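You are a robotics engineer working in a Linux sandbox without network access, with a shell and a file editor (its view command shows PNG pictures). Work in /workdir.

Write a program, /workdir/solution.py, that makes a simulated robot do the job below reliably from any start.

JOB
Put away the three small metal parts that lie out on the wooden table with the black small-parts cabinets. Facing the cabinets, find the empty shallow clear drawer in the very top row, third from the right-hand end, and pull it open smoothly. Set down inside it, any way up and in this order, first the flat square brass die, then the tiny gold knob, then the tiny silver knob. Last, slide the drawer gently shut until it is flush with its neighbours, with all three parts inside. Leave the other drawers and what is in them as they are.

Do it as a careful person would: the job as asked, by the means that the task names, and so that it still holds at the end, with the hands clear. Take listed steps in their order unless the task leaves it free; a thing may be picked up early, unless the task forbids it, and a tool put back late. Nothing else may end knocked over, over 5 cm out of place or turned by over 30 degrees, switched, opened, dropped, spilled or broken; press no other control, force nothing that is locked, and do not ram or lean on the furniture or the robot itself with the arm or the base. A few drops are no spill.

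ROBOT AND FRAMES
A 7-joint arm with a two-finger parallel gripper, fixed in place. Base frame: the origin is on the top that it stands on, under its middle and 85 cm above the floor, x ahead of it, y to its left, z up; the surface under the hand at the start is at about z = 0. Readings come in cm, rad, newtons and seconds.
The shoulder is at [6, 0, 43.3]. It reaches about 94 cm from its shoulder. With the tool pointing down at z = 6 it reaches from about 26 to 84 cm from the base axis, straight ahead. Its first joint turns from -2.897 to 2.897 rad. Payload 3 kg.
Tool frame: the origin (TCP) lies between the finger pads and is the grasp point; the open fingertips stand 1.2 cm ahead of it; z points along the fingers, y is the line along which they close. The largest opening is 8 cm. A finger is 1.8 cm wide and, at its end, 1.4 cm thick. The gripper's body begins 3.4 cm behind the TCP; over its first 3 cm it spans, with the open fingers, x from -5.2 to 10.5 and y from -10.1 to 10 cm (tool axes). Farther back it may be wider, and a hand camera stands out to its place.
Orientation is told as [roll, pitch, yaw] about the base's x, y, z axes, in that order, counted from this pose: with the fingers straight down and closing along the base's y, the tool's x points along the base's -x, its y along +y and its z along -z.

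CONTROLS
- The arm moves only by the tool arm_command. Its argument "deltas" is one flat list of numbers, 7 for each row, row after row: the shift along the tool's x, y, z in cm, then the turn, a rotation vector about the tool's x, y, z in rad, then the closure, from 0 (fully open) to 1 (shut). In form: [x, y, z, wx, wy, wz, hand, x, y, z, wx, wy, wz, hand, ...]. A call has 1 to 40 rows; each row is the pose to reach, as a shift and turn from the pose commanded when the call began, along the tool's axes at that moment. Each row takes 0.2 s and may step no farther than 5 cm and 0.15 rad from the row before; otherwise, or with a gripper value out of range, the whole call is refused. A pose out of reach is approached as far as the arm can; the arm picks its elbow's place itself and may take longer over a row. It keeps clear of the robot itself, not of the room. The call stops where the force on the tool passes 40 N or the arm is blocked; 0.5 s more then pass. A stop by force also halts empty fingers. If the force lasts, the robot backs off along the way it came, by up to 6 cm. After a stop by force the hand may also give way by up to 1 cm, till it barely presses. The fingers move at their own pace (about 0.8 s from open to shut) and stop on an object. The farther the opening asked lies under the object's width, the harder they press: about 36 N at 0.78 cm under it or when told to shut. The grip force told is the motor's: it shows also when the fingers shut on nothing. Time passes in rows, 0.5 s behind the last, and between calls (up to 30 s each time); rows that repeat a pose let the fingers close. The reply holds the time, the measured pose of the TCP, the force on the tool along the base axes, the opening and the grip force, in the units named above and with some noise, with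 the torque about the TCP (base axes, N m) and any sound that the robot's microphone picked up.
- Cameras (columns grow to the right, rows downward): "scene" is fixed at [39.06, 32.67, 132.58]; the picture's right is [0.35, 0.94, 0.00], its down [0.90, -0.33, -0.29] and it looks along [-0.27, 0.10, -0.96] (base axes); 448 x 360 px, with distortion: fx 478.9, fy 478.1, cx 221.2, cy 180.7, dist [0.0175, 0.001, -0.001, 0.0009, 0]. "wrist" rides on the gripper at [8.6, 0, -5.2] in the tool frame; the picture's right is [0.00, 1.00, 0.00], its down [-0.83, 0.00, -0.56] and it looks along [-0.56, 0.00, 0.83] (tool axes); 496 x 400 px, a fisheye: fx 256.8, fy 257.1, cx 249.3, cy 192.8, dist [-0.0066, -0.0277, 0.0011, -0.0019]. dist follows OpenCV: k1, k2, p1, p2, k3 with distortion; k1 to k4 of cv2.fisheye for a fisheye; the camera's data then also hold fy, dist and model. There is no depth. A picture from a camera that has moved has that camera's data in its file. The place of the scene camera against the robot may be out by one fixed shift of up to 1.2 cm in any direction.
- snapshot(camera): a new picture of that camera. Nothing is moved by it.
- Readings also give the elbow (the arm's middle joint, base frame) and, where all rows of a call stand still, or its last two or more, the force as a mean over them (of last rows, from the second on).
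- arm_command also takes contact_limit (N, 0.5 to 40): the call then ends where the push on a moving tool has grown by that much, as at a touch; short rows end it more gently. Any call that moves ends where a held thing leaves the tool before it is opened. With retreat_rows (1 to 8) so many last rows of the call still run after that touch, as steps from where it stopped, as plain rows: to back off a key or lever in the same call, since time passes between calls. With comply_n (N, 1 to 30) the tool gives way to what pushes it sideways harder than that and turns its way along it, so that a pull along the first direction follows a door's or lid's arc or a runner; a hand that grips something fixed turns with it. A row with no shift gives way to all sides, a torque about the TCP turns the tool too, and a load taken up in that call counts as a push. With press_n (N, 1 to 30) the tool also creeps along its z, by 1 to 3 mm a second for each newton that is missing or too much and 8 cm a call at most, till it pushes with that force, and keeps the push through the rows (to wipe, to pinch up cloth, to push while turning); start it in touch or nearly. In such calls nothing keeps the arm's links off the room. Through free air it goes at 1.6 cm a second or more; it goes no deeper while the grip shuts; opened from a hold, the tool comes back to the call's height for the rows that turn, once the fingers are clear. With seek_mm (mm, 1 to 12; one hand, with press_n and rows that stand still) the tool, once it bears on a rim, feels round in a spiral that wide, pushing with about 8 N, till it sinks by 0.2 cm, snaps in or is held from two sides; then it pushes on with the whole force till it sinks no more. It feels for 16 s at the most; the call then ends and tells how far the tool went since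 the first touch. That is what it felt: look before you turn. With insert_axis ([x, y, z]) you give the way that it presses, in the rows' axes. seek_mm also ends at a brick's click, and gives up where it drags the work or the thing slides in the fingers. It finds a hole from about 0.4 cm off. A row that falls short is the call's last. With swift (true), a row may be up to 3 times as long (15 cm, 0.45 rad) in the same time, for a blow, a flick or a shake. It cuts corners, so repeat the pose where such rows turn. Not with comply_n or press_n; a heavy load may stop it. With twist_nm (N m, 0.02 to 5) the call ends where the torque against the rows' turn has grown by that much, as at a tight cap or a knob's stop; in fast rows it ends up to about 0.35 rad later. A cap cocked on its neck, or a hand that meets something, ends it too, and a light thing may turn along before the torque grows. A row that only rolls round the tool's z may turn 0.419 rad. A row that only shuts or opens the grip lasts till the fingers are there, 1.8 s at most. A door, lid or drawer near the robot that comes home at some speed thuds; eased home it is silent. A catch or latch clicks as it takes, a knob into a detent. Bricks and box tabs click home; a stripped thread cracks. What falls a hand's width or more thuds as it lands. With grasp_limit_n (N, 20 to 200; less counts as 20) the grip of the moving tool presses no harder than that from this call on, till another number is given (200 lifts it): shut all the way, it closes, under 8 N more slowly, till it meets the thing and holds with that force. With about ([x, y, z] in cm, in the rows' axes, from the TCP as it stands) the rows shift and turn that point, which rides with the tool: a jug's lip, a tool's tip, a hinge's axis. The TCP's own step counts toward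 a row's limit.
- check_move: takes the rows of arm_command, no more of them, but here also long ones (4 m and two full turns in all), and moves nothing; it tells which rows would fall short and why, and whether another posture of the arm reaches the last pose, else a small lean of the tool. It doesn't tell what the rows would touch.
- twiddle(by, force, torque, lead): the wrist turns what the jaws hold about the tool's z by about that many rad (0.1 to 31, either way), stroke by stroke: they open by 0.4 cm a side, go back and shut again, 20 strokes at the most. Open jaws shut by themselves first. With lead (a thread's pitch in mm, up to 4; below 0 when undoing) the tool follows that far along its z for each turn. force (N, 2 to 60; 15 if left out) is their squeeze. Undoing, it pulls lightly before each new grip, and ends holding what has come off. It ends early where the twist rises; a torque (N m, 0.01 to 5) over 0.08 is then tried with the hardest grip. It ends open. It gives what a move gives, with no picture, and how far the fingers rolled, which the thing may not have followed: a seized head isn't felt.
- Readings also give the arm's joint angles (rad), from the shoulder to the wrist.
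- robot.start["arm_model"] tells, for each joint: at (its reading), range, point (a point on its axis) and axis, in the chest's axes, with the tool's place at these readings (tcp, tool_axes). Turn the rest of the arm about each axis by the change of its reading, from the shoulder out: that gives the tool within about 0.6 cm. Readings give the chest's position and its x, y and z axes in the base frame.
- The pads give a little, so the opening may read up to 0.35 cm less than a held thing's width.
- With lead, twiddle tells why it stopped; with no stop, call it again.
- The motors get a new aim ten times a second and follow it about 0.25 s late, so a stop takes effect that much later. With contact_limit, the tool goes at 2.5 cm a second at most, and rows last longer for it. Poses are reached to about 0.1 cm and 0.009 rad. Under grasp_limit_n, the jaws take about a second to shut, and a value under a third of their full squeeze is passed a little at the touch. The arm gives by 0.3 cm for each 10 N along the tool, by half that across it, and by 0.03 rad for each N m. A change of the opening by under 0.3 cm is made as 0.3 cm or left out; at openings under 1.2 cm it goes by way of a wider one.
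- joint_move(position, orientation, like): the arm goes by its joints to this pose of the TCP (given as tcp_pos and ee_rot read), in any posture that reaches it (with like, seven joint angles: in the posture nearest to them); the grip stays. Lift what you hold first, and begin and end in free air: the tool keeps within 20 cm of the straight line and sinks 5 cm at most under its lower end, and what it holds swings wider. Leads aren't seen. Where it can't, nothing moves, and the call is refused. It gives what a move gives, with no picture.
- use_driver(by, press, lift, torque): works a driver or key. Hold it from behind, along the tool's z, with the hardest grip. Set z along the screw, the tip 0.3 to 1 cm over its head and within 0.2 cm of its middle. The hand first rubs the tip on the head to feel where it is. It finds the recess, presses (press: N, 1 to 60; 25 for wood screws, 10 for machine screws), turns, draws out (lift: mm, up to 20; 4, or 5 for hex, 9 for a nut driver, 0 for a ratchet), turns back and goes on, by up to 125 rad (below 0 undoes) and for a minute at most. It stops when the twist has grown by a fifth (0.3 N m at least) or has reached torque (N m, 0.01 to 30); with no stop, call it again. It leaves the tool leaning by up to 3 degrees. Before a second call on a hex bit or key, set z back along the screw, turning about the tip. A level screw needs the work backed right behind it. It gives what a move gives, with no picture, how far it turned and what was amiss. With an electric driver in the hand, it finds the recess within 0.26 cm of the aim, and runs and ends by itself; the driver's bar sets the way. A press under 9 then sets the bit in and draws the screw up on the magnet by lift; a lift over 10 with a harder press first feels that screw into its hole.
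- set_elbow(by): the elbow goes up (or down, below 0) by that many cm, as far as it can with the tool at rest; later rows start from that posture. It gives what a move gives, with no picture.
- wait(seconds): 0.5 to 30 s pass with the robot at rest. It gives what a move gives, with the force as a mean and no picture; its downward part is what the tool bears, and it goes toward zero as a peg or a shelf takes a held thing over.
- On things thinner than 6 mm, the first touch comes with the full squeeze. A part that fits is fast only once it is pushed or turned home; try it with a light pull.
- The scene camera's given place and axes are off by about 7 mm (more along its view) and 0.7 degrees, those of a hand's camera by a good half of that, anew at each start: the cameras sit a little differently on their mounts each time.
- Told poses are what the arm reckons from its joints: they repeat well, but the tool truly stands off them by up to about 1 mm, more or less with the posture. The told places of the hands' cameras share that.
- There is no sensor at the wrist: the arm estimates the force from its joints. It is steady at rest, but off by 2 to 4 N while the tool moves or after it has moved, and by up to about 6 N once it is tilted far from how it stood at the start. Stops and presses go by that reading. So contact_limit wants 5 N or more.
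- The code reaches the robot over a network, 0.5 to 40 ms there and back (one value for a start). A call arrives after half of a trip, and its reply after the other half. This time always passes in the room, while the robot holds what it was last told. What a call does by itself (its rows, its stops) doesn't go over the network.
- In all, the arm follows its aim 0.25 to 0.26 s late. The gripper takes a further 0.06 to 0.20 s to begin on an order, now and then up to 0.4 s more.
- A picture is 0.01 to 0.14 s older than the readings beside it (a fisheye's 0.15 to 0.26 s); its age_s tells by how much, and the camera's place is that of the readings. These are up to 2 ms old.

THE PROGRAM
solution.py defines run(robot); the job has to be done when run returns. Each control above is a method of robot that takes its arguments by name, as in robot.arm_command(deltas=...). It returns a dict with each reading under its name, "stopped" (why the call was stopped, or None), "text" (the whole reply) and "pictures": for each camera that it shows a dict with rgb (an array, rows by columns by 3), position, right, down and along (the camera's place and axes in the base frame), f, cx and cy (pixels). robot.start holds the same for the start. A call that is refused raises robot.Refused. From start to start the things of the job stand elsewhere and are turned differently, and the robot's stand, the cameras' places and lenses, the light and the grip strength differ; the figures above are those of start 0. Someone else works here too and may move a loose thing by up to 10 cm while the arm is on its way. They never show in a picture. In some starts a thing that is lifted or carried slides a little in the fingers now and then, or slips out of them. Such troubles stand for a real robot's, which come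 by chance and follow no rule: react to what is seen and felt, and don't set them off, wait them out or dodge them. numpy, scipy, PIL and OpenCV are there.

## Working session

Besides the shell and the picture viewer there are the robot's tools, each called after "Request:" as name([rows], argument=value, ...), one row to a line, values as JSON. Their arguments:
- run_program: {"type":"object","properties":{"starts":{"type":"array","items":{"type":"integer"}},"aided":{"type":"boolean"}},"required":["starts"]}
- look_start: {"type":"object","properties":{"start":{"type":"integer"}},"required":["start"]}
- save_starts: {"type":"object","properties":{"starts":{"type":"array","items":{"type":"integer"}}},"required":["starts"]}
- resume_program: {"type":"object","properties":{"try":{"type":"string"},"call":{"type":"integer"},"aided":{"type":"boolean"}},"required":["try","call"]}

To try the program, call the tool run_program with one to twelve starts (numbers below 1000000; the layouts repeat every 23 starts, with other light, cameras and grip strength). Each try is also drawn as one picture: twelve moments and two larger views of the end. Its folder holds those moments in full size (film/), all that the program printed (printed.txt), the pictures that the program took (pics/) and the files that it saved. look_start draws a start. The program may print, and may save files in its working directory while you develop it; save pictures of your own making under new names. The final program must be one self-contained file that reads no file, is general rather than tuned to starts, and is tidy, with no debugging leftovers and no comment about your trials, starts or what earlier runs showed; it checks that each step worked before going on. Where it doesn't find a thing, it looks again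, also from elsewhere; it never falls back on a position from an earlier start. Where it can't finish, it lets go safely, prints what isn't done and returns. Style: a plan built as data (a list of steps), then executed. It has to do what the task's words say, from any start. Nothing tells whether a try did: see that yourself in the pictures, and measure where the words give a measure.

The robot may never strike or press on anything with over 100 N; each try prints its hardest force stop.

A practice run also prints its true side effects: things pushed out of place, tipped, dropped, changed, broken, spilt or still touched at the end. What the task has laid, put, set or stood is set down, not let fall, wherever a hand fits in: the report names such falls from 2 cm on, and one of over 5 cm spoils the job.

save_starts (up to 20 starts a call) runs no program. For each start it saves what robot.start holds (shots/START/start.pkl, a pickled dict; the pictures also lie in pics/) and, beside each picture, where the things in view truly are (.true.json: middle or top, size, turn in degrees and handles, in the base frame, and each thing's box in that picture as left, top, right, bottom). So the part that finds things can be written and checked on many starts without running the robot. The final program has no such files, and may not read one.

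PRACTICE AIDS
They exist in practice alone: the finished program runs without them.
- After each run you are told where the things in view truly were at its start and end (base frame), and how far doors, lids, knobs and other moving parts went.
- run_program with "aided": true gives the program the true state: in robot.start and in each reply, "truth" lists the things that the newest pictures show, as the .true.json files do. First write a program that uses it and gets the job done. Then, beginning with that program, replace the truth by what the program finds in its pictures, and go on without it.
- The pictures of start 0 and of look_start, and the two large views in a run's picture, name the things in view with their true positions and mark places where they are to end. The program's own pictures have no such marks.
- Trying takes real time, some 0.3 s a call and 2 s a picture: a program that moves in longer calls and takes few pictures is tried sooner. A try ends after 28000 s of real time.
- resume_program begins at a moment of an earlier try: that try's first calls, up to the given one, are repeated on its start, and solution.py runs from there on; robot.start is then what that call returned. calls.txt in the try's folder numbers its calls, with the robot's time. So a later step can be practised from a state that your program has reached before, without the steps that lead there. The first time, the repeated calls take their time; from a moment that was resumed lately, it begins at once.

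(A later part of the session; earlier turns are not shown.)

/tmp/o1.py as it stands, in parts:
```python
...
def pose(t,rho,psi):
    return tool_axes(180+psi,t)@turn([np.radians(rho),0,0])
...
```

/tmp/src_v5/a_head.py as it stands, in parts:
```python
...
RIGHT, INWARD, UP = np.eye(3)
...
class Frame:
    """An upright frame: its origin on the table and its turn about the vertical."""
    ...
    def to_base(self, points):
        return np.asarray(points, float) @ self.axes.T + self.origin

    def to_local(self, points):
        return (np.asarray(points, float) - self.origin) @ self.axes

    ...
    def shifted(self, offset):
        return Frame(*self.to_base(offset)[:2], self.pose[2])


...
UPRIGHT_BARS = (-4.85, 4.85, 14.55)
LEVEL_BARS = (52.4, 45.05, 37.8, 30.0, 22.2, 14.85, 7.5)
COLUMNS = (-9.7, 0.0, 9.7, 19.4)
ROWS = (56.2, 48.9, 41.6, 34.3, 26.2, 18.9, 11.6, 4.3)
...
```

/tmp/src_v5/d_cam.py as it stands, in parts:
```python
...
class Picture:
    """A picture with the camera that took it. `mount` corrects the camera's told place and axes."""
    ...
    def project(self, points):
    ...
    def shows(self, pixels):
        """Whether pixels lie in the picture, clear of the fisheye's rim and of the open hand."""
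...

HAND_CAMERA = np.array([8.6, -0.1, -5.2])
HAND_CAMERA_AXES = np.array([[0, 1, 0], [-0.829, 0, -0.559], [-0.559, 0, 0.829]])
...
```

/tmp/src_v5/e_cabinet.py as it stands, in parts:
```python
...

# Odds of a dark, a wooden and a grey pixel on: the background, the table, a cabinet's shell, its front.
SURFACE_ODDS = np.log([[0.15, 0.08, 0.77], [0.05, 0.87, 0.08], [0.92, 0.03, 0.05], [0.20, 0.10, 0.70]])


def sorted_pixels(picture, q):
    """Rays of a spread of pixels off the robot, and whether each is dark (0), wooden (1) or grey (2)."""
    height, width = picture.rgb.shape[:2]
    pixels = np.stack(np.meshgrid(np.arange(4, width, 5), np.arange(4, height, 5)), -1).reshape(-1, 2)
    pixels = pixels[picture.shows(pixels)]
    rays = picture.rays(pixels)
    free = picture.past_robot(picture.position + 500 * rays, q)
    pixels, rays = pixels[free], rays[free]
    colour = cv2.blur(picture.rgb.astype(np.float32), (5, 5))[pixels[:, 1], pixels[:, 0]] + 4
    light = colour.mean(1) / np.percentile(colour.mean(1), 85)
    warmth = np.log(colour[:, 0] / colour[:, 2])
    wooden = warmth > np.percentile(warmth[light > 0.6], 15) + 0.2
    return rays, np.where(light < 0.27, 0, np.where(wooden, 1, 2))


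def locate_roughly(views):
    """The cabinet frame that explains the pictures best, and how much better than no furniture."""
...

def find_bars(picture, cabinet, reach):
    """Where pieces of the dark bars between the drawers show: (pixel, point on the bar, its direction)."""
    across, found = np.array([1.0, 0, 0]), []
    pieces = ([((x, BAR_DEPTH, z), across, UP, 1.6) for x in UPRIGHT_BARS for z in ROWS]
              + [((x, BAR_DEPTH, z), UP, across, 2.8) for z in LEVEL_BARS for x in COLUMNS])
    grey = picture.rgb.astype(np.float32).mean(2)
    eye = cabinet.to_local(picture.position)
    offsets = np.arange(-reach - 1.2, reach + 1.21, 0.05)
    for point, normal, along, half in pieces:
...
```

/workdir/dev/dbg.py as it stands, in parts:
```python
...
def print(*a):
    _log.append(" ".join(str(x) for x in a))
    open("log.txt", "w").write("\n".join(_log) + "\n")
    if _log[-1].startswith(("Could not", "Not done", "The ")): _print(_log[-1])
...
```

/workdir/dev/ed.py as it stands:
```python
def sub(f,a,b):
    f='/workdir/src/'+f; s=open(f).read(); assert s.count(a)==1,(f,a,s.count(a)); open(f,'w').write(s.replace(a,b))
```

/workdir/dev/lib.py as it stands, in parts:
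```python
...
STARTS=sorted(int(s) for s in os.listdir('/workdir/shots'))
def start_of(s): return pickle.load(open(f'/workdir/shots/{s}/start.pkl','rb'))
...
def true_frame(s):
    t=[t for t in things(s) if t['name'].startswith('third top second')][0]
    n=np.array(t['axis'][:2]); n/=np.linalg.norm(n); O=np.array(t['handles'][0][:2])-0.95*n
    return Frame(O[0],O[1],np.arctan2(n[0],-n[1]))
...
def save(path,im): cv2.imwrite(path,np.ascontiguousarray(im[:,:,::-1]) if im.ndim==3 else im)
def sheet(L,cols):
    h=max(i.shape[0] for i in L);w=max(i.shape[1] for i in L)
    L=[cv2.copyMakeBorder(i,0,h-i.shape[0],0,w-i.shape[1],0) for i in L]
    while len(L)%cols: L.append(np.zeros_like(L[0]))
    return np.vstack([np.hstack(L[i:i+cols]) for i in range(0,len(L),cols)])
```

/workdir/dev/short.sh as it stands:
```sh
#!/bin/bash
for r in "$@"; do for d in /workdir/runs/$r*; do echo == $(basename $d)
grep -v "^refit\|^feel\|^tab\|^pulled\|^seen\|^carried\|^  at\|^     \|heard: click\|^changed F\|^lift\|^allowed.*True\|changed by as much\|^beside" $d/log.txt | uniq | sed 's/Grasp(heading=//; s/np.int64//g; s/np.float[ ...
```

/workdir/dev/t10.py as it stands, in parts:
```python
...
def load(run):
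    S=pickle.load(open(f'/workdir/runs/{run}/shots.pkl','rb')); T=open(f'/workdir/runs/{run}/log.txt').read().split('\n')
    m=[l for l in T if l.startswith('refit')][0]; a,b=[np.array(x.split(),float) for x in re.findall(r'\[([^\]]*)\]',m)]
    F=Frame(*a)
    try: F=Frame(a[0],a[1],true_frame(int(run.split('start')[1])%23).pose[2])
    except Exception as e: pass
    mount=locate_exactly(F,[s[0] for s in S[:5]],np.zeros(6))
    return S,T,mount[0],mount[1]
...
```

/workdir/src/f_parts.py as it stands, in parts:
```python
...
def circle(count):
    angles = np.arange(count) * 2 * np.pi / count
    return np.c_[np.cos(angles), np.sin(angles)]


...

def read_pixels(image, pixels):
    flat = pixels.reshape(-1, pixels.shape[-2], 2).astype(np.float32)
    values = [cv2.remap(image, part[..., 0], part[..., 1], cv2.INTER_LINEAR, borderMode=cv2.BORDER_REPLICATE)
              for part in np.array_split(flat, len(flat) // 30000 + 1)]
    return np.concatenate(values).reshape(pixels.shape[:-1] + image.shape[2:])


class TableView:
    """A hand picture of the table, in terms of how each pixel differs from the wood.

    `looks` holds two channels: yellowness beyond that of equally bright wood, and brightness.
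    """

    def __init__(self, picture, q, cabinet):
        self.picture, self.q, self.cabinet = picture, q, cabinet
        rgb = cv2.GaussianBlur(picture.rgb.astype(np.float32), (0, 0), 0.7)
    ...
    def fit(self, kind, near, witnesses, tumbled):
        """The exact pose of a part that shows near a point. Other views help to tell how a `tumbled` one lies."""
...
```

View /tmp/s.png

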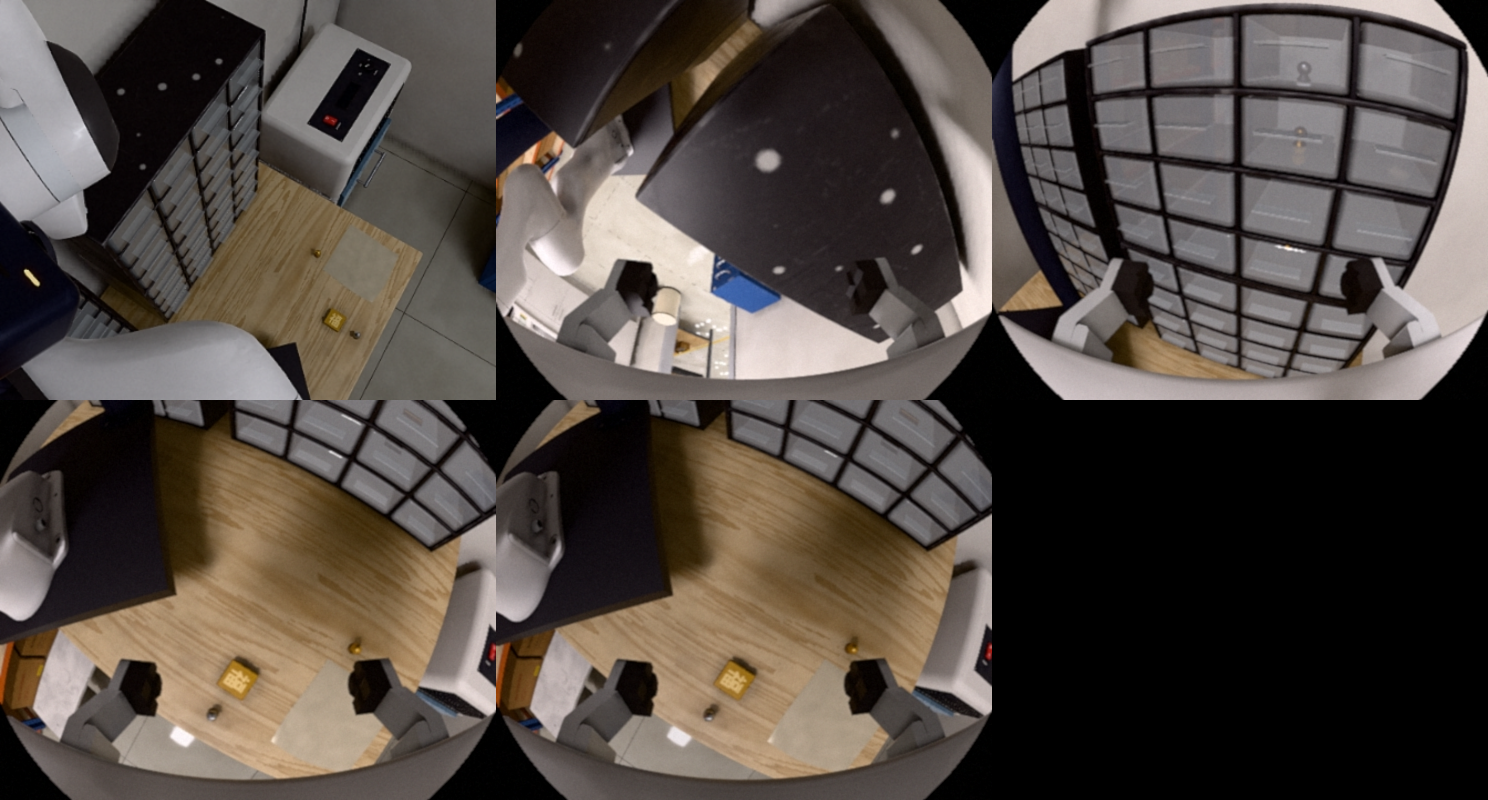

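```bash
cd /workdir/dev && sed -n 20,40p lib.py; ls ../runs/046_start303/pics; cat > t23.py <<'E'
from lib import *
def pic(run,name):
    d=json.load(open(f'/workdir/runs/{run}/pics/{name}.json')); d['rgb']=cv2.imread(f'/workdir/runs/{run}/pics/{name}.png')[...,::-1].copy(); return d
if __name__=='__main__':
    print({k:v for k,v in pic('046_start303','000_wrist').items() if k!='rgb'})
    print(open('/workdir/runs/046_start303/calls.txt').read()[:1200])
    print(true_frame(4).pose)
E
python3 t23.py
```

```text
def true_frame(s):
    t=[t for t in things(s) if t['name'].startswith('third top second')][0]
    n=np.array(t['axis'][:2]); n/=np.linalg.norm(n); O=np.array(t['handles'][0][:2])-0.95*n
    return Frame(O[0],O[1],np.arctan2(n[0],-n[1]))
def load_pic(path,mount=np.zeros(6)):
    d=json.load(open(path[:-4]+'.json')); d['rgb']=cv2.imread(path)[:,:,::-1].copy(); return Picture(d,mount)
def save(path,im): cv2.imwrite(path,np.ascontiguousarray(im[:,:,::-1]) if im.ndim==3 else im)
def sheet(L,cols):
    h=max(i.shape[0] for i in L);w=max(i.shape[1] for i in L)
    L=[cv2.copyMakeBorder(i,0,h-i.shape[0],0,w-i.shape[1],0) for i in L]
    while len(L)%cols: L.append(np.zeros_like(L[0]))
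    return np.vstack([np.hstack(L[i:i+cols]) for i in range(0,len(L),cols)])
000_scene.json
000_scene.png
000_wrist.json
000_wrist.png
007_wrist.json
007_wrist.png
068_wrist.json
068_wrist.png
120_wrist.json
120_wrist.png
{'position': [-21.4, 40.9, 72.75], 'right': [0.0006, 1.0, 0.0012], 'down': [0.8277, -0.0012, 0.5611], 'along': [0.5611, 0.0008, -0.8277], 'f': 256.8, 'cx': 249.3, 'cy': 192.8, 'fy': 257.1, 'dist': [-0.0066, -0.0277, 0.0011, -0.0019], 'model': 'fisheye', 'age_s': 0.209}
1 2.3 s arm_command
2 4.3 s joint_move
3 6.0 s joint_move
4 7.2 s joint_move
5 8.2 s wait
6 8.2 s snapshot
7 11.4 s joint_move
8 13.1 s joint_move
9 14.1 s joint_move
10 15.0 s joint_move
11 15.8 s joint_move
12 16.7 s joint_move
13 17.6 s joint_move
14 18.5 s joint_move
15 19.4 s joint_move
16 20.3 s joint_move
17 21.4 s joint_move
18 23.2 s joint_move
19 24.3 s joint_move
20 26.0 s joint_move
21 27.0 s joint_move
22 28.0 s joint_move
23 29.0 s joint_move
24 30.1 s joint_move
25 31.1 s joint_move
26 32.2 s joint_move
27 33.9 s joint_move
28 35.0 s joint_move
29 36.8 s joint_move
30 38.0 s joint_move
31 38.9 s joint_move
32 39.8 s joint_move
33 40.7 s joint_move
34 41.6 s joint_move
35 43.4 s joint_move
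36 44.6 s joint_move
37 45.9 s joint_move
38 46.9 s joint_move
39 47.9 s joint_move
40 48.9 s joint_move
41 49.8 s joint_move
42 50.8 s joint_move
43 51.8 s joint_move
44 52.7 s joint_move
45 53.6 s joint_move
46 54.4 s joint_move
47 55.2 s joint_move
48 56.1 s joint_move
49 56.9 s joint_move
50 57.8 s joint_move
51 58.6 s joint_move
52 59.5 s joint_move
53 60.3 s joint_move
54 61.8 s joint_move
55 63.3 s joint_move
56 64.3 s wait
57 64.4 s snapshot
58 66.1 s arm_command
59 69.0 s a
[-1.47 44.07  0.79]
```

Request:
save_starts(starts=[303])

```text
shots/303: start.pkl, pics/000_scene.true.json, pics/000_wrist.true.json
```

```bash
cd /workdir/dev && cat > t23.py <<'E'
from lib import *
st=start_of(303); q=np.array(st['joint angles'])
S=pickle.load(open('/workdir/runs/046_start303/shots.pkl','rb'))
V=[(Picture(st['pictures'][c]),q) for c in ('scene','wrist')]+[(Picture(S[0][0]),S[0][1])]
print('true',true_frame(4).pose)
for idx in ([0,1],[1,2],[2],[0,2],[0,1,2]):
    f,g=locate_roughly([V[i] for i in idx]); print(idx,f.pose,g)
L=[]
for p,qq in V:
    rays,k=sorted_pixels(p,qq); px=p.project(p.position+rays*50).astype(int); im=p.rgb.copy()
    for (x,y),kk in zip(px,k): cv2.circle(im,(x,y),1,[(255,0,0),(0,255,0),(0,0,255)][kk],-1)
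    L.append(im)
save('/tmp/s.png',sheet(L,3))
E
python3 t23.py
```

```text
true [-1.47 44.07  0.79]
[0, 1] [-2.71 45.36  0.75] 0.3633703641121868
[1, 2] [-19.41  24.35   1.32] 0.09896024410571738
[2] [-25.11   3.74   1.42] 0.06382557828152848
[0, 2] [-0.94 43.72  0.76] 0.2844272275816141
[0, 1, 2] [-2.79 45.04  0.73] 0.226843645874811
```

View /tmp/s.png

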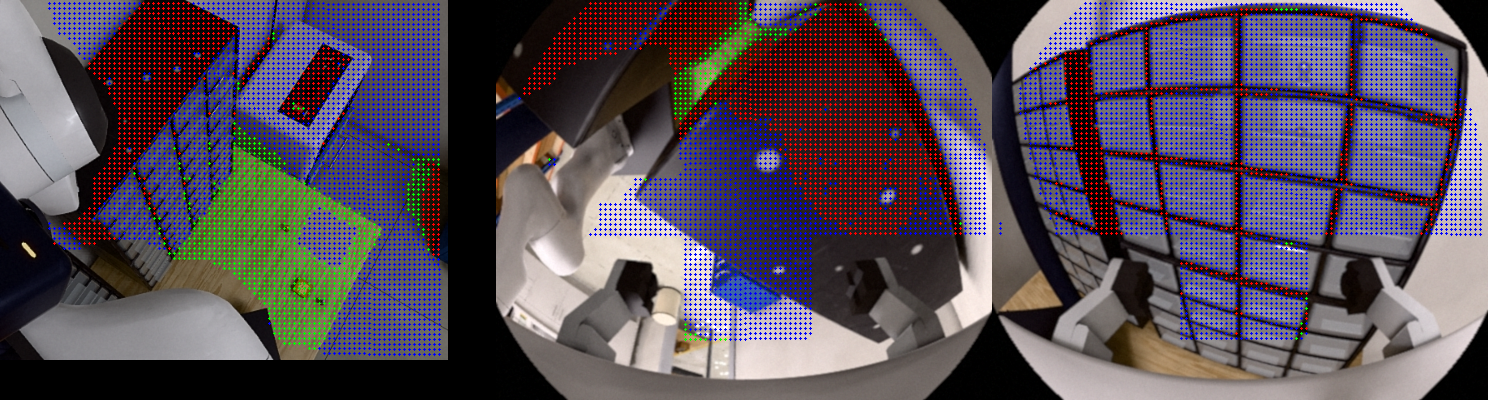

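```bash
cd /workdir && ls shots | sort -n | tr '\n' ' '; echo; ls -d runs/*/shots.pkl | sed 's/.*start//; s/\/.*//' | sort -n | uniq | tr '\n' ' '; nproc; cat dev/reg.py
```

```text
0 1 2 3 4 5 6 7 8 9 10 11 12 13 14 15 16 17 18 19 20 21 22 23 24 25 26 27 29 30 33 42 43 48 56 66 71 79 89 126 303 
0 1 2 3 5 6 7 9 12 13 18 19 20 22 43 66 115 116 117 119 121 122 123 124 125 126 127 129 130 131 132 134 135 136 140 145 158 163 168 181 186 204 209 227 250 273 299 300 302 303 304 305 306 307 308 309 310 2
import sys,time; sys.path.insert(0,'/workdir/dev')
from lib import *
from multiprocessing import Pool
P=pickle.load(open('/workdir/dev/parts.pkl','rb')); P[20].insert(1,('k',[8.4,10.0,1.1],0))
def one(run):
    S=pickle.load(open(f'/workdir/runs/{run}/shots.pkl','rb')); s=int(run.split('start')[1])%23
    F,m,n=locate_exactly(true_frame(s),[x[0] for x in S[:5]],np.zeros(6))
    V=[TableView(Picture(x[0],m),x[1],F) for x in S[2:5]]
    seen={}; out=run
    for k in NAMES:
        p=spot(V,k,0.3,[(q.centre,3.3 if o=='die' else 1.4) for o,q in seen.items()],False,None)
        if p:
            seen[k]=p; e=min(np.linalg.norm(p.centre[:2]-t[1][:2]) for t in P[s] if (t[0]=='brass die')==(k=='die'))
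            out+=f' | {k} err {e:.2f} z {p.centre[2]:.2f} sc {p.score:.2f}'
        else: out+=f' | {k} none'
    return out
if __name__=='__main__':
    runs=[os.path.basename(d) for a in sys.argv[1:] for d in sorted(glob.glob(f'/workdir/runs/{a}*'))]
    with Pool(4) as p: print('\n'.join(p.map(one,runs)))
```

```bash
cd /workdir && for s in 305 306 300; do echo == $s; dev/short.sh 046_start$s | cut -c1-170 | head -32; done
```

```text
== 305
== 046_start305
mismatch [ 0.64 -0. -0.79 2.41 1.2 2. 0.68] [-0.17 0. 0.17 0. 0. 0. -0. ]
mismatch [ 0.64 -0. -0.79 2.41 1.2 2. 0.68] [-0.17 -0. 0.17 0. -0. -0. -0. ]
found 1 'silver' [11.32 10.33 1.45] None 0.81
close 180 tilt=54 reach=0.7 'silver' [11.16 10.61 1.45] None 0.67
grip 0.0 None
found 2 'silver' [ 8.02 17.73 1.45] None 0.78
found 2 'silver' [ 7.58 17.86 1.45] None 0.74
Could not make sure that the silver knob is within reach: the silver knob lies out of the hand's reach.
found 5 'silver' [ 7.75 16.38 0.75] 40 0.59
found faintly 'silver' [ 7.71 17.91 1.45] None 0.77
Could not make sure that the silver knob is within reach: the silver knob lies out of the hand's reach.
Not done: make sure that the silver knob is within reach; pull the drawer open; put the brass die into the dra
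== 306
== 046_start306
found 1 'gold' [10.87 -8.28 1.45] None 0.68
close 180 tilt=56 skew=-10 reach=0.9 'gold' [10.97 -8.23 1.45] None 0.64
allowed 0.31 False
found 1 'gold' [10.93 -8.35 1.45] None 0.70
close 66 tilt=50 'die' [36.89 8.77 0.6 ] 67 0.68
grip 3.98 None
lowered [0.01 0.04 0.14] 3.98 None
found 1 'die' [37.88 1.81 2. ] 134 0.77
close 404 tilt=0 reach=2.34 'die' [37.83 1.74 2. ] 134 0.72
grip 3.98 None
 ~ 123.1 ['heard: thud thud thud thud']
rake [10.93 -8.35 1.45] None [13.22 -8.95 3.54]
lowered [-0.02 0. 0.17] 3.98 None
found 1 'die' [37.76 1.96 0.6 ] 0 0.85
mismatch [-0.51 0.07 0.56 2.78 0.06 1.16 -0.02] [ 0.1 -0. -0.11 0. 0. 0. -0.01]
Could not make sure that the gold knob is within reach: the gold knob is nowhere in sight.
mismatch [-0.51 0.07 0.56 2.78 0.06 1.16 -0.02] [ 0.11 -0. -0.11 -0. 0.01 0. -0.01]
Could not make sure that the gold knob is within reach: the gold knob is nowhere in sight.
Not done: make sure that the gold knob is within reach; make sure that the silver knob is within reach; pull t
== 300
== 046_start300
close 91 tilt=33 'die' [ 19.1 -24.12 0.6 ] 2 0.92
grip 3.96 None
lowered [-0.03 0.01 0.09] 3.96 None
changed 19.07
mismatch [-1.01 0.07 -0.06 2.38 -0.7 0.83 -0.18] [ 0.15 -0. -0.15 0. 0.01 -0.01 -0.01]
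close 155.38 tilt=0 'gold' [ 31.49 -27.61 1.45] None 0.90
grip 1.42 None
mismatch [-0.73 0.03 -0.03 2.12 -0.08 1.43 -1.02] [-0.16 0. 0.16 -0. -0.01 0. 0.01]
lowered [ 0.05 -0.01 -0.03] 1.42 None
changed 2.49
close 117.46 tilt=33 'silver' [ 14.88 -18.98 1.45] None 0.72
close 160.07 tilt=48 'silver' [ 14.91 -19.04 1.45] None 0.66
grip 1.38 None
lowered [-0.05 0.06 0.02] 1.38 None
changed 3.16
refused it found no way there; nothing moved
Could not slide the drawer shut: the drawer is out of reach.
The three parts are in the drawer and it is shut.
```

Request:
save_starts(starts=[115,116,117,119,121,122,123,124,125,127,129,130,131,132,134,135,136,140,145,158])

```text
shots/115: start.pkl, pics/000_scene.true.json, pics/000_wrist.true.json
shots/116: start.pkl, pics/000_scene.true.json, pics/000_wrist.true.json
shots/117: start.pkl, pics/000_scene.true.json, pics/000_wrist.true.json
shots/119: start.pkl, pics/000_scene.true.json, pics/000_wrist.true.json
shots/121: start.pkl, pics/000_scene.true.json, pics/000_wrist.true.json
shots/122: start.pkl, pics/000_scene.true.json, pics/000_wrist.true.json
shots/123: start.pkl, pics/000_scene.true.json, pics/000_wrist.true.json
shots/124: start.pkl, pics/000_scene.true.json, pics/000_wrist.true.json
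shots/125: start.pkl, pics/000_scene.true.json, pics/000_wrist.true.json
shots/127: start.pkl, pics/000_scene.true.json, pics/000_wrist.true.json
shots/129: start.pkl, pics/000_scene.true.json, pics/000_wrist.true.json
shots/130: start.pkl, pics/000_scene.true.json, pics/000_wrist.true.json
shots/131: start.pkl, pics/000_scene.true.json, pics/000_wrist.true.json
shots/132: start.pkl, pics/000_scene.true.json, pics/000_wrist.true.json
shots/134: start.pkl, pics/000_scene.true.json, pics/000_wrist.true.json
shots/135: start.pkl, pics/000_scene.true.json, pics/000_wrist.true.json
shots/136: start.pkl, pics/000_scene.true.json, pics/000_wrist.true.json
shots/140: start.pkl, pics/000_scene.true.json, pics/000_wrist.true.json
shots/145: start.pkl, pics/000_scene.true.json, pics/000_wrist.true.json
shots/158: start.pkl, pics/000_scene.true.json, pics/000_wrist.true.json
```

Request:
save_starts(starts=[163,168,181,186,204,209,227,250,273,299,300,302,304,305,306,307,308,309,310,311])

```text
shots/163: start.pkl, pics/000_scene.true.json, pics/000_wrist.true.json
shots/168: start.pkl, pics/000_scene.true.json, pics/000_wrist.true.json
shots/181: start.pkl, pics/000_scene.true.json, pics/000_wrist.true.json
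shots/186: start.pkl, pics/000_scene.true.json, pics/000_wrist.true.json
shots/204: start.pkl, pics/000_scene.true.json, pics/000_wrist.true.json
shots/209: start.pkl, pics/000_scene.true.json, pics/000_wrist.true.json
shots/227: start.pkl, pics/000_scene.true.json, pics/000_wrist.true.json
shots/250: start.pkl, pics/000_scene.true.json, pics/000_wrist.true.json
shots/273: start.pkl, pics/000_scene.true.json, pics/000_wrist.true.json
shots/299: start.pkl, pics/000_scene.true.json, pics/000_wrist.true.json
shots/300: start.pkl, pics/000_scene.true.json, pics/000_wrist.true.json
shots/302: start.pkl, pics/000_scene.true.json, pics/000_wrist.true.json
shots/304: start.pkl, pics/000_scene.true.json, pics/000_wrist.true.json
shots/305: start.pkl, pics/000_scene.true.json, pics/000_wrist.true.json
shots/306: start.pkl, pics/000_scene.true.json, pics/000_wrist.true.json
shots/307: start.pkl, pics/000_scene.true.json, pics/000_wrist.true.json
shots/308: start.pkl, pics/000_scene.true.json, pics/000_wrist.true.json
shots/309: start.pkl, pics/000_scene.true.json, pics/000_wrist.true.json
shots/310: start.pkl, pics/000_scene.true.json, pics/000_wrist.true.json
shots/311: start.pkl, pics/000_scene.true.json, pics/000_wrist.true.json
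```

Request:
save_starts(starts=[5000,5001,5002,5003,5004,5005,5006,5007,5008,5009,5010,5011,5012,5013,5014,5015,5016,5017,5018,5019])

```text
shots/5000: start.pkl, pics/000_scene.true.json, pics/000_wrist.true.json
shots/5001: start.pkl, pics/000_scene.true.json, pics/000_wrist.true.json
shots/5002: start.pkl, pics/000_scene.true.json, pics/000_wrist.true.json
shots/5003: start.pkl, pics/000_scene.true.json, pics/000_wrist.true.json
shots/5004: start.pkl, pics/000_scene.true.json, pics/000_wrist.true.json
shots/5005: start.pkl, pics/000_scene.true.json, pics/000_wrist.true.json
shots/5006: start.pkl, pics/000_scene.true.json, pics/000_wrist.true.json
shots/5007: start.pkl, pics/000_scene.true.json, pics/000_wrist.true.json
shots/5008: start.pkl, pics/000_scene.true.json, pics/000_wrist.true.json
shots/5009: start.pkl, pics/000_scene.true.json, pics/000_wrist.true.json
shots/5010: start.pkl, pics/000_scene.true.json, pics/000_wrist.true.json
shots/5011: start.pkl, pics/000_scene.true.json, pics/000_wrist.true.json
shots/5012: start.pkl, pics/000_scene.true.json, pics/000_wrist.true.json
shots/5013: start.pkl, pics/000_scene.true.json, pics/000_wrist.true.json
shots/5014: start.pkl, pics/000_scene.true.json, pics/000_wrist.true.json
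shots/5015: start.pkl, pics/000_scene.true.json, pics/000_wrist.true.json
shots/5016: start.pkl, pics/000_scene.true.json, pics/000_wrist.true.json
shots/5017: start.pkl, pics/000_scene.true.json, pics/000_wrist.true.json
shots/5018: start.pkl, pics/000_scene.true.json, pics/000_wrist.true.json
shots/5019: start.pkl, pics/000_scene.true.json, pics/000_wrist.true.json
```

Request:
save_starts(starts=[5020,5021,5022,5023,5024,5025,5026,5027,5028,5029,5030,5031,5032,5033,5034,5035,5036,5037,5038,5039])

```text
shots/5020: start.pkl, pics/000_scene.true.json, pics/000_wrist.true.json
shots/5021: start.pkl, pics/000_scene.true.json, pics/000_wrist.true.json
shots/5022: start.pkl, pics/000_scene.true.json, pics/000_wrist.true.json
shots/5023: start.pkl, pics/000_scene.true.json, pics/000_wrist.true.json
shots/5024: start.pkl, pics/000_scene.true.json, pics/000_wrist.true.json
shots/5025: start.pkl, pics/000_scene.true.json, pics/000_wrist.true.json
shots/5026: start.pkl, pics/000_scene.true.json, pics/000_wrist.true.json
shots/5027: start.pkl, pics/000_scene.true.json, pics/000_wrist.true.json
shots/5028: start.pkl, pics/000_scene.true.json, pics/000_wrist.true.json
shots/5029: start.pkl, pics/000_scene.true.json, pics/000_wrist.true.json
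shots/5030: start.pkl, pics/000_scene.true.json, pics/000_wrist.true.json
shots/5031: start.pkl, pics/000_scene.true.json, pics/000_wrist.true.json
shots/5032: start.pkl, pics/000_scene.true.json, pics/000_wrist.true.json
shots/5033: start.pkl, pics/000_scene.true.json, pics/000_wrist.true.json
shots/5034: start.pkl, pics/000_scene.true.json, pics/000_wrist.true.json
shots/5035: start.pkl, pics/000_scene.true.json, pics/000_wrist.true.json
shots/5036: start.pkl, pics/000_scene.true.json, pics/000_wrist.true.json
shots/5037: start.pkl, pics/000_scene.true.json, pics/000_wrist.true.json
shots/5038: start.pkl, pics/000_scene.true.json, pics/000_wrist.true.json
shots/5039: start.pkl, pics/000_scene.true.json, pics/000_wrist.true.json
```

Request:
save_starts(starts=[5040,5041,5042,5043,5044,5045,5046,5047,5048,5049,5050,5051,5052,5053,5054,5055,5056,5057,5058,5059])

```text
shots/5040: start.pkl, pics/000_scene.true.json, pics/000_wrist.true.json
shots/5041: start.pkl, pics/000_scene.true.json, pics/000_wrist.true.json
shots/5042: start.pkl, pics/000_scene.true.json, pics/000_wrist.true.json
shots/5043: start.pkl, pics/000_scene.true.json, pics/000_wrist.true.json
shots/5044: start.pkl, pics/000_scene.true.json, pics/000_wrist.true.json
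shots/5045: start.pkl, pics/000_scene.true.json, pics/000_wrist.true.json
shots/5046: start.pkl, pics/000_scene.true.json, pics/000_wrist.true.json
shots/5047: start.pkl, pics/000_scene.true.json, pics/000_wrist.true.json
shots/5048: start.pkl, pics/000_scene.true.json, pics/000_wrist.true.json
shots/5049: start.pkl, pics/000_scene.true.json, pics/000_wrist.true.json
shots/5050: start.pkl, pics/000_scene.true.json, pics/000_wrist.true.json
shots/5051: start.pkl, pics/000_scene.true.json, pics/000_wrist.true.json
shots/5052: start.pkl, pics/000_scene.true.json, pics/000_wrist.true.json
shots/5053: start.pkl, pics/000_scene.true.json, pics/000_wrist.true.json
shots/5054: start.pkl, pics/000_scene.true.json, pics/000_wrist.true.json
shots/5055: start.pkl, pics/000_scene.true.json, pics/000_wrist.true.json
shots/5056: start.pkl, pics/000_scene.true.json, pics/000_wrist.true.json
shots/5057: start.pkl, pics/000_scene.true.json, pics/000_wrist.true.json
shots/5058: start.pkl, pics/000_scene.true.json, pics/000_wrist.true.json
shots/5059: start.pkl, pics/000_scene.true.json, pics/000_wrist.true.json
```

```bash
cd /workdir/dev && cat > rough.py <<'E'
import os; os.environ['OMP_NUM_THREADS']='1'; os.environ['OPENBLAS_NUM_THREADS']='1'
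from lib import *
from multiprocessing import Pool
import time
TF={l:true_frame(l) for l in range(23)}
def err(f,s):
    t=TF[s%23]; e=t.to_local(f.origin)[:2]; return np.r_[e,(f.pose[2]-t.pose[2]+np.pi)%(2*np.pi)-np.pi]
def one(s):
    st=start_of(s); q=np.array(st['joint angles'])
    V=[(Picture(st['pictures'][c]),q) for c in ('scene','wrist')]
    t=time.time(); f,g=locate_roughly(V)
    return s,f.pose,g,err(f,s),time.time()-t
if __name__=='__main__':
    with Pool(2) as p: R=p.map(one,STARTS)
    pickle.dump(R,open('rough.pkl','wb'))
    E=np.array([r[3] for r in R]); print(len(R),'mean',E.mean(0),'sd',E.std(0),'max',abs(E).max(0),'gain min',min(r[2] for r in R),'time',np.mean([r[4] for r in R]))
    for r in sorted(R,key=lambda r:-np.linalg.norm(r[3]*(1,1,30)))[:10]: print(r[0],r[0]%23,r[3],round(r[2],2))
    print('low gain',[(r[0],round(r[2],2)) for r in sorted(R,key=lambda r:r[2])[:6]])
E
time python3 rough.py
```

```text
141 mean [-0.26  0.22  0.  ] sd [1.43 0.7  0.02] max [12.15  2.65  0.12] gain min 0.2378609541901095 time 2.031573916157932
5006 15 [-12.15   2.65  -0.12] 0.71
18 18 [ 3.29 -1.73  0.07] 0.25
5009 18 [ 4.24  0.39 -0.02] 0.24
125 10 [-3.42 -1.11  0.07] 0.25
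5034 20 [-2.77  0.06  0.02] 0.67
5023 9 [-2.61  0.12 -0.  ] 0.63
309 10 [-2.15  1.34 -0.01] 0.26
140 2 [ 2.48  0.2  -0.02] 0.63
5043 6 [-2.48 -0.36  0.  ] 0.76
56 10 [ 2.4  -0.36 -0.02] 0.4
low gain [(5032, np.float64(0.24)), (5009, np.float64(0.24)), (18, np.float64(0.25)), (125, np.float64(0.25)), (309, np.float64(0.26)), (4, np.float64(0.26))]
real	2m27.471s
user	4m32.404s
sys	0m11.608s
```

```bash
cd /workdir/dev && cat > t24.py <<'E'
from lib import *
L=[]
R={r[0]:r for r in pickle.load(open('rough.pkl','rb'))}
for s in (5006,5009):
    st=start_of(s); q=np.array(st['joint angles'])
    for c in ('scene','wrist'):
        p=Picture(st['pictures'][c])
        rays,k=sorted_pixels(p,q); px=p.project(p.position+rays*50).astype(int); im=p.rgb.copy()
        for (x,y),kk in zip(px,k): cv2.circle(im,(x,y),1,[(255,0,0),(0,255,0),(0,0,255)][kk],-1)
        L.append(im)
save('/tmp/s.png',sheet(L,2))
E
python3 t24.py
```

```text
(no output)
```

View /tmp/s.png

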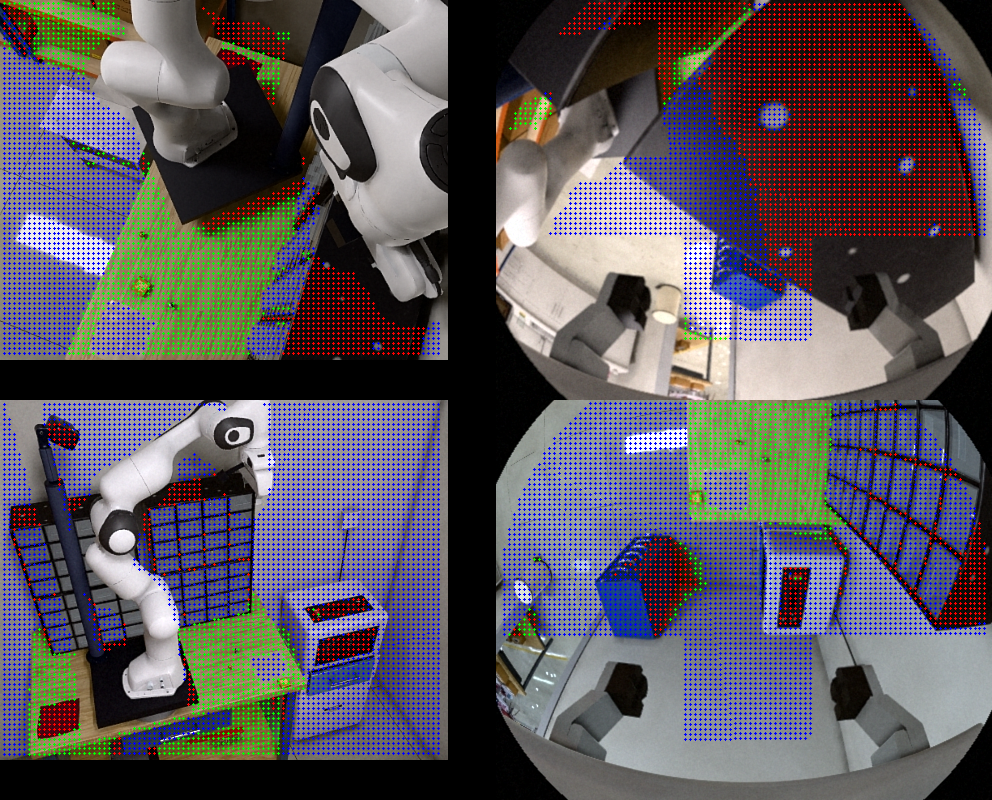

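```bash
cd /workdir && python3 - <<'E'
import sys; sys.path.insert(0,'dev')
from ed import sub
sub('e_cabinet.py','''# Odds of a dark, a wooden and a grey pixel on: the background, the table, a cabinet's shell, its front.
SURFACE_ODDS = np.log([[0.15, 0.08, 0.77], [0.05, 0.87, 0.08], [0.92, 0.03, 0.05], [0.20, 0.10, 0.70]])
''','''# Odds of a dark, a wooden, a dim and a light pixel on: the background, the table, a cabinet's shell, its front.
SURFACE_ODDS = np.log([[0.15, 0.08, 0.12, 0.65], [0.05, 0.87, 0.02, 0.06],
                       [0.79, 0.03, 0.15, 0.03], [0.20, 0.10, 0.18, 0.52]])
''')
sub('e_cabinet.py','''and whether each is dark (0), wooden (1) or grey (2)."""''','''and whether each is dark (0), wooden (1), dim (2) or light (3)."""''')
sub('e_cabinet.py','''np.where(light < 0.27, 0, np.where(wooden, 1, 2))''','''np.select([light < 0.27, wooden, light < 0.45], [0, 1, 2], 3)''')
sub('e_cabinet.py','''def find_bars(picture''','''def locate_by_front(cabinet, pictures):
    """The frame near a rough one that best lays the cabinet's dark bars on hand pictures, and how many fit."""
    pieces = ([((x, 0, z), RIGHT) for x in (*UPRIGHT_BARS, *OUTER_BARS) for z in ROWS]
              + [((x, 0, z), UP) for z in (*LEVEL_BARS, TOP_BAR) for x in COLUMNS])
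    bars, across = np.array(pieces, float).transpose(1, 0, 2)
    points = np.array([bars, bars - 2 * across, bars + 2 * across])
    shifts = np.array(list(itertools.product(np.arange(-15, 15.1, 0.6), np.arange(-5, 5.1), [0])))
    lights = [np.log(cv2.blur(picture.rgb.astype(np.float32).mean(2), (3, 3)) + 10) for picture in pictures]
    trials = []
    for twist in np.arange(-0.18, 0.19, 0.03):
        frame, fitting = Frame(*cabinet.pose + (0, 0, twist)), 0
        for picture, light in zip(pictures, lights):
            pixels = picture.project(frame.to_base(points[:, None] + shifts[:, None]))
            darkness = read_pixels(light, pixels[1:]).min(0) - read_pixels(light, pixels[0])
            fitting = fitting + ((np.clip(darkness / 0.6, 0, 1) - 0.3) * picture.shows(pixels).all(0)).sum(1)
        trials.append((frame.shifted(shifts[fitting.argmax()]), fitting.max()))
    return max(trials, key=lambda trial: trial[1])


def find_bars(picture''')
sub('a_head.py','''LEVEL_BARS =''','''OUTER_BARS, TOP_BAR = (-14.6, 24.4), 59.6
LEVEL_BARS =''')
# read_pixels belongs with the cameras
s=open('src/f_parts.py').read(); i=s.index('def read_pixels'); j=s.index('class TableView')
body=s[i:j]; open('src/f_parts.py','w').write(s[:i]+s[j:])
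sub('d_cam.py','''HAND_CAMERA = np''',body+'''HAND_CAMERA = np''')
E
cd dev; cat > front.py <<'E'
import os; os.environ['OMP_NUM_THREADS']='1'; os.environ['OPENBLAS_NUM_THREADS']='1'
from rough import *
def one(d):
    s=int(d.split('start')[1].split('/')[0]); S=pickle.load(open(d,'rb'))
    if len(S)<2 or abs(S[0][0]['along'][2])>0.8 or abs(TF[s%23].to_local(S[0][0]['position'])-(14,-22,55)).max()>8: return None
    rng=np.random.default_rng(s); t=TF[s%23]
    g=t.shifted(rng.uniform(-1,1,3)*(13,3.5,0)); g=Frame(*g.pose+(0,0,rng.uniform(-.14,.14)))
    t0=time.time(); f,n=locate_by_front(g,[Picture(S[0][0])]); dt=time.time()-t0
    f2,n2=locate_by_front(f,[Picture(x[0]) for x in S[:2]])
    w,nw=locate_by_front(t.shifted(np.array([0,14.,0])),[Picture(S[0][0])])
    return s,err(f,s),n,err(f2,s),n2,nw,dt
if __name__=='__main__':
    D={d.split('start')[1]:d for d in sorted(glob.glob('/workdir/runs/*/shots.pkl'))}
    with Pool(2) as p: R=[r for r in p.map(one,list(D.values())) if r]
    for k in (1,3):
        E=np.array([r[k] for r in R]); N=np.array([r[k+1] for r in R]); print(len(R),'mean',E.mean(0),'sd',E.std(0),'max',abs(E).max(0),'n',N.min(),N.mean(),N.max())
    print('wrong',np.sort([r[5] for r in R])[-5:],'time',np.mean([r[6] for r in R]))
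    for r in sorted(R,key=lambda r:-np.linalg.norm(r[1]*(1,1,30)))[:5]: print(r)
E
time python3 front.py; python3 rough.py
```

```text
56 mean [0.45 0.26 0.01] sd [2.21 0.52 0.03] max [10.12  1.42  0.1 ] n 14.788725 22.963526 28.688906
56 mean [0.28 0.31 0.01] sd [1.81 0.49 0.02] max [9.55 1.42 0.08] n 26.016886 42.296143 54.47085
wrong [4.52 4.77 5.06 8.87 9.18] time 0.15411986197744096
(227, array([10.12,  0.18,  0.02]), np.float32(18.504976), array([-0.08, -0.07,  0.02]), np.float32(35.38401), np.float32(8.867978), 0.15392613410949707)
(310, array([ 9.24,  0.32, -0.1 ]), np.float32(16.3009), array([-0.38,  1.12,  0.02]), np.float32(34.908234), np.float32(2.647243), 0.1548020839691162)
(0, array([9.53, 0.48, 0.01]), np.float32(18.861393), array([-0.07,  0.34,  0.01]), np.float32(35.160732), np.float32(0.8790181), 0.14657902717590332)
(13, array([-0.65,  0.95,  0.05]), np.float32(26.018984), array([-0.65,  0.95,  0.02]), np.float32(50.379543), np.float32(1.6206234), 0.13817548751831055)
(300, array([0.18, 1.21, 0.05]), np.float32(21.773724), array([-0.41,  1.18,  0.05]), np.float32(38.36773), np.float32(2.651711), 0.17188000679016113)
141 mean [-0.25  0.14  0.  ] sd [1.39 0.66 0.02] max [12.03  2.49  0.1 ] gain min 0.23565417637173205 time 2.0313613905128856
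5006 15 [-12.03   2.49  -0.1 ] 0.76
5009 18 [ 3.74  0.41 -0.02] 0.25
125 10 [-3.   -1.06  0.06] 0.26
309 10 [-2.64  1.22 -0.02] 0.4
56 10 [ 2.82 -0.18 -0.03] 0.39
5023 9 [-2.85  0.1  -0.  ] 0.61
5034 20 [-2.77 -0.13  0.01] 0.66
5048 11 [-2.39 -0.57  0.03] 0.7
5043 6 [-2.2  -0.51  0.01] 0.74
303 4 [-0.12  1.63 -0.05] 0.54
low gain [(18, np.float64(0.24)), (5032, np.float64(0.24)), (5009, np.float64(0.25)), (125, np.float64(0.26)), (4, np.float64(0.27)), (5010, np.float64(0.29))]
real	0m20.025s
user	0m32.423s
sys	0m1.772s
```

```bash
cd /workdir/dev && cat > front2.py <<'E'
import os; os.environ['OMP_NUM_THREADS']='1'; os.environ['OPENBLAS_NUM_THREADS']='1'
from rough import *
def one(d):
    s=int(d.split('start')[1].split('/')[0]); S=pickle.load(open(d,'rb'))
    if s not in STARTS or len(S)<5 or abs(TF[s%23].to_local(S[0][0]['position'])-(14,-22,55)).max()>14: return None
    st=start_of(s); q=np.array(st['joint angles'])
    V=[(Picture(st['pictures'][c]),q) for c in ('scene','wrist')]+[(Picture(x[0]),x[1]) for x in S[:5]]
    return [s]+[err(locate_roughly([V[i] for i in idx])[0],s) for idx in SETS]
SETS=([0,1,2],[0,1,2,3],[1,2,3],[0,1,2,3,4],[3,4])
if __name__=='__main__':
    D={d.split('start')[1]:d for d in sorted(glob.glob('/workdir/runs/*/shots.pkl'))}
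    with Pool(2) as p: R=[r for r in p.map(one,list(D.values())) if r]
    for k,idx in enumerate(SETS,1):
        E=np.array([r[k] for r in R]); print(idx,len(R),'mean',E.mean(0),'sd',E.std(0),'max',abs(E).max(0),[R[i][0] for i in np.argsort(-abs(E[:,0]))[:3]])
E
time python3 front2.py
```

```text
[0, 1, 2] 55 mean [-0.23  0.27  0.  ] sd [0.67 0.57 0.01] max [2.13 1.9  0.04] [309, 129, 125]
[0, 1, 2, 3] 55 mean [-0.23  0.31  0.01] sd [0.61 0.52 0.01] max [2.39 1.61 0.04] [309, 129, 124]
[1, 2, 3] 55 mean [-0.2   0.28  0.  ] sd [0.61 0.45 0.02] max [2.67 1.62 0.08] [309, 306, 125]
[0, 1, 2, 3, 4] 55 mean [-0.02  0.19  0.01] sd [0.49 0.44 0.01] max [1.52 1.34 0.04] [309, 124, 273]
[3, 4] 55 mean [ -5.75 -13.05   0.29] sd [11.3  19.79  1.72] max [32.09 43.56  3.14] [168, 0, 132]
real	8m13.265s
user	14m39.617s
sys	0m21.315s
```

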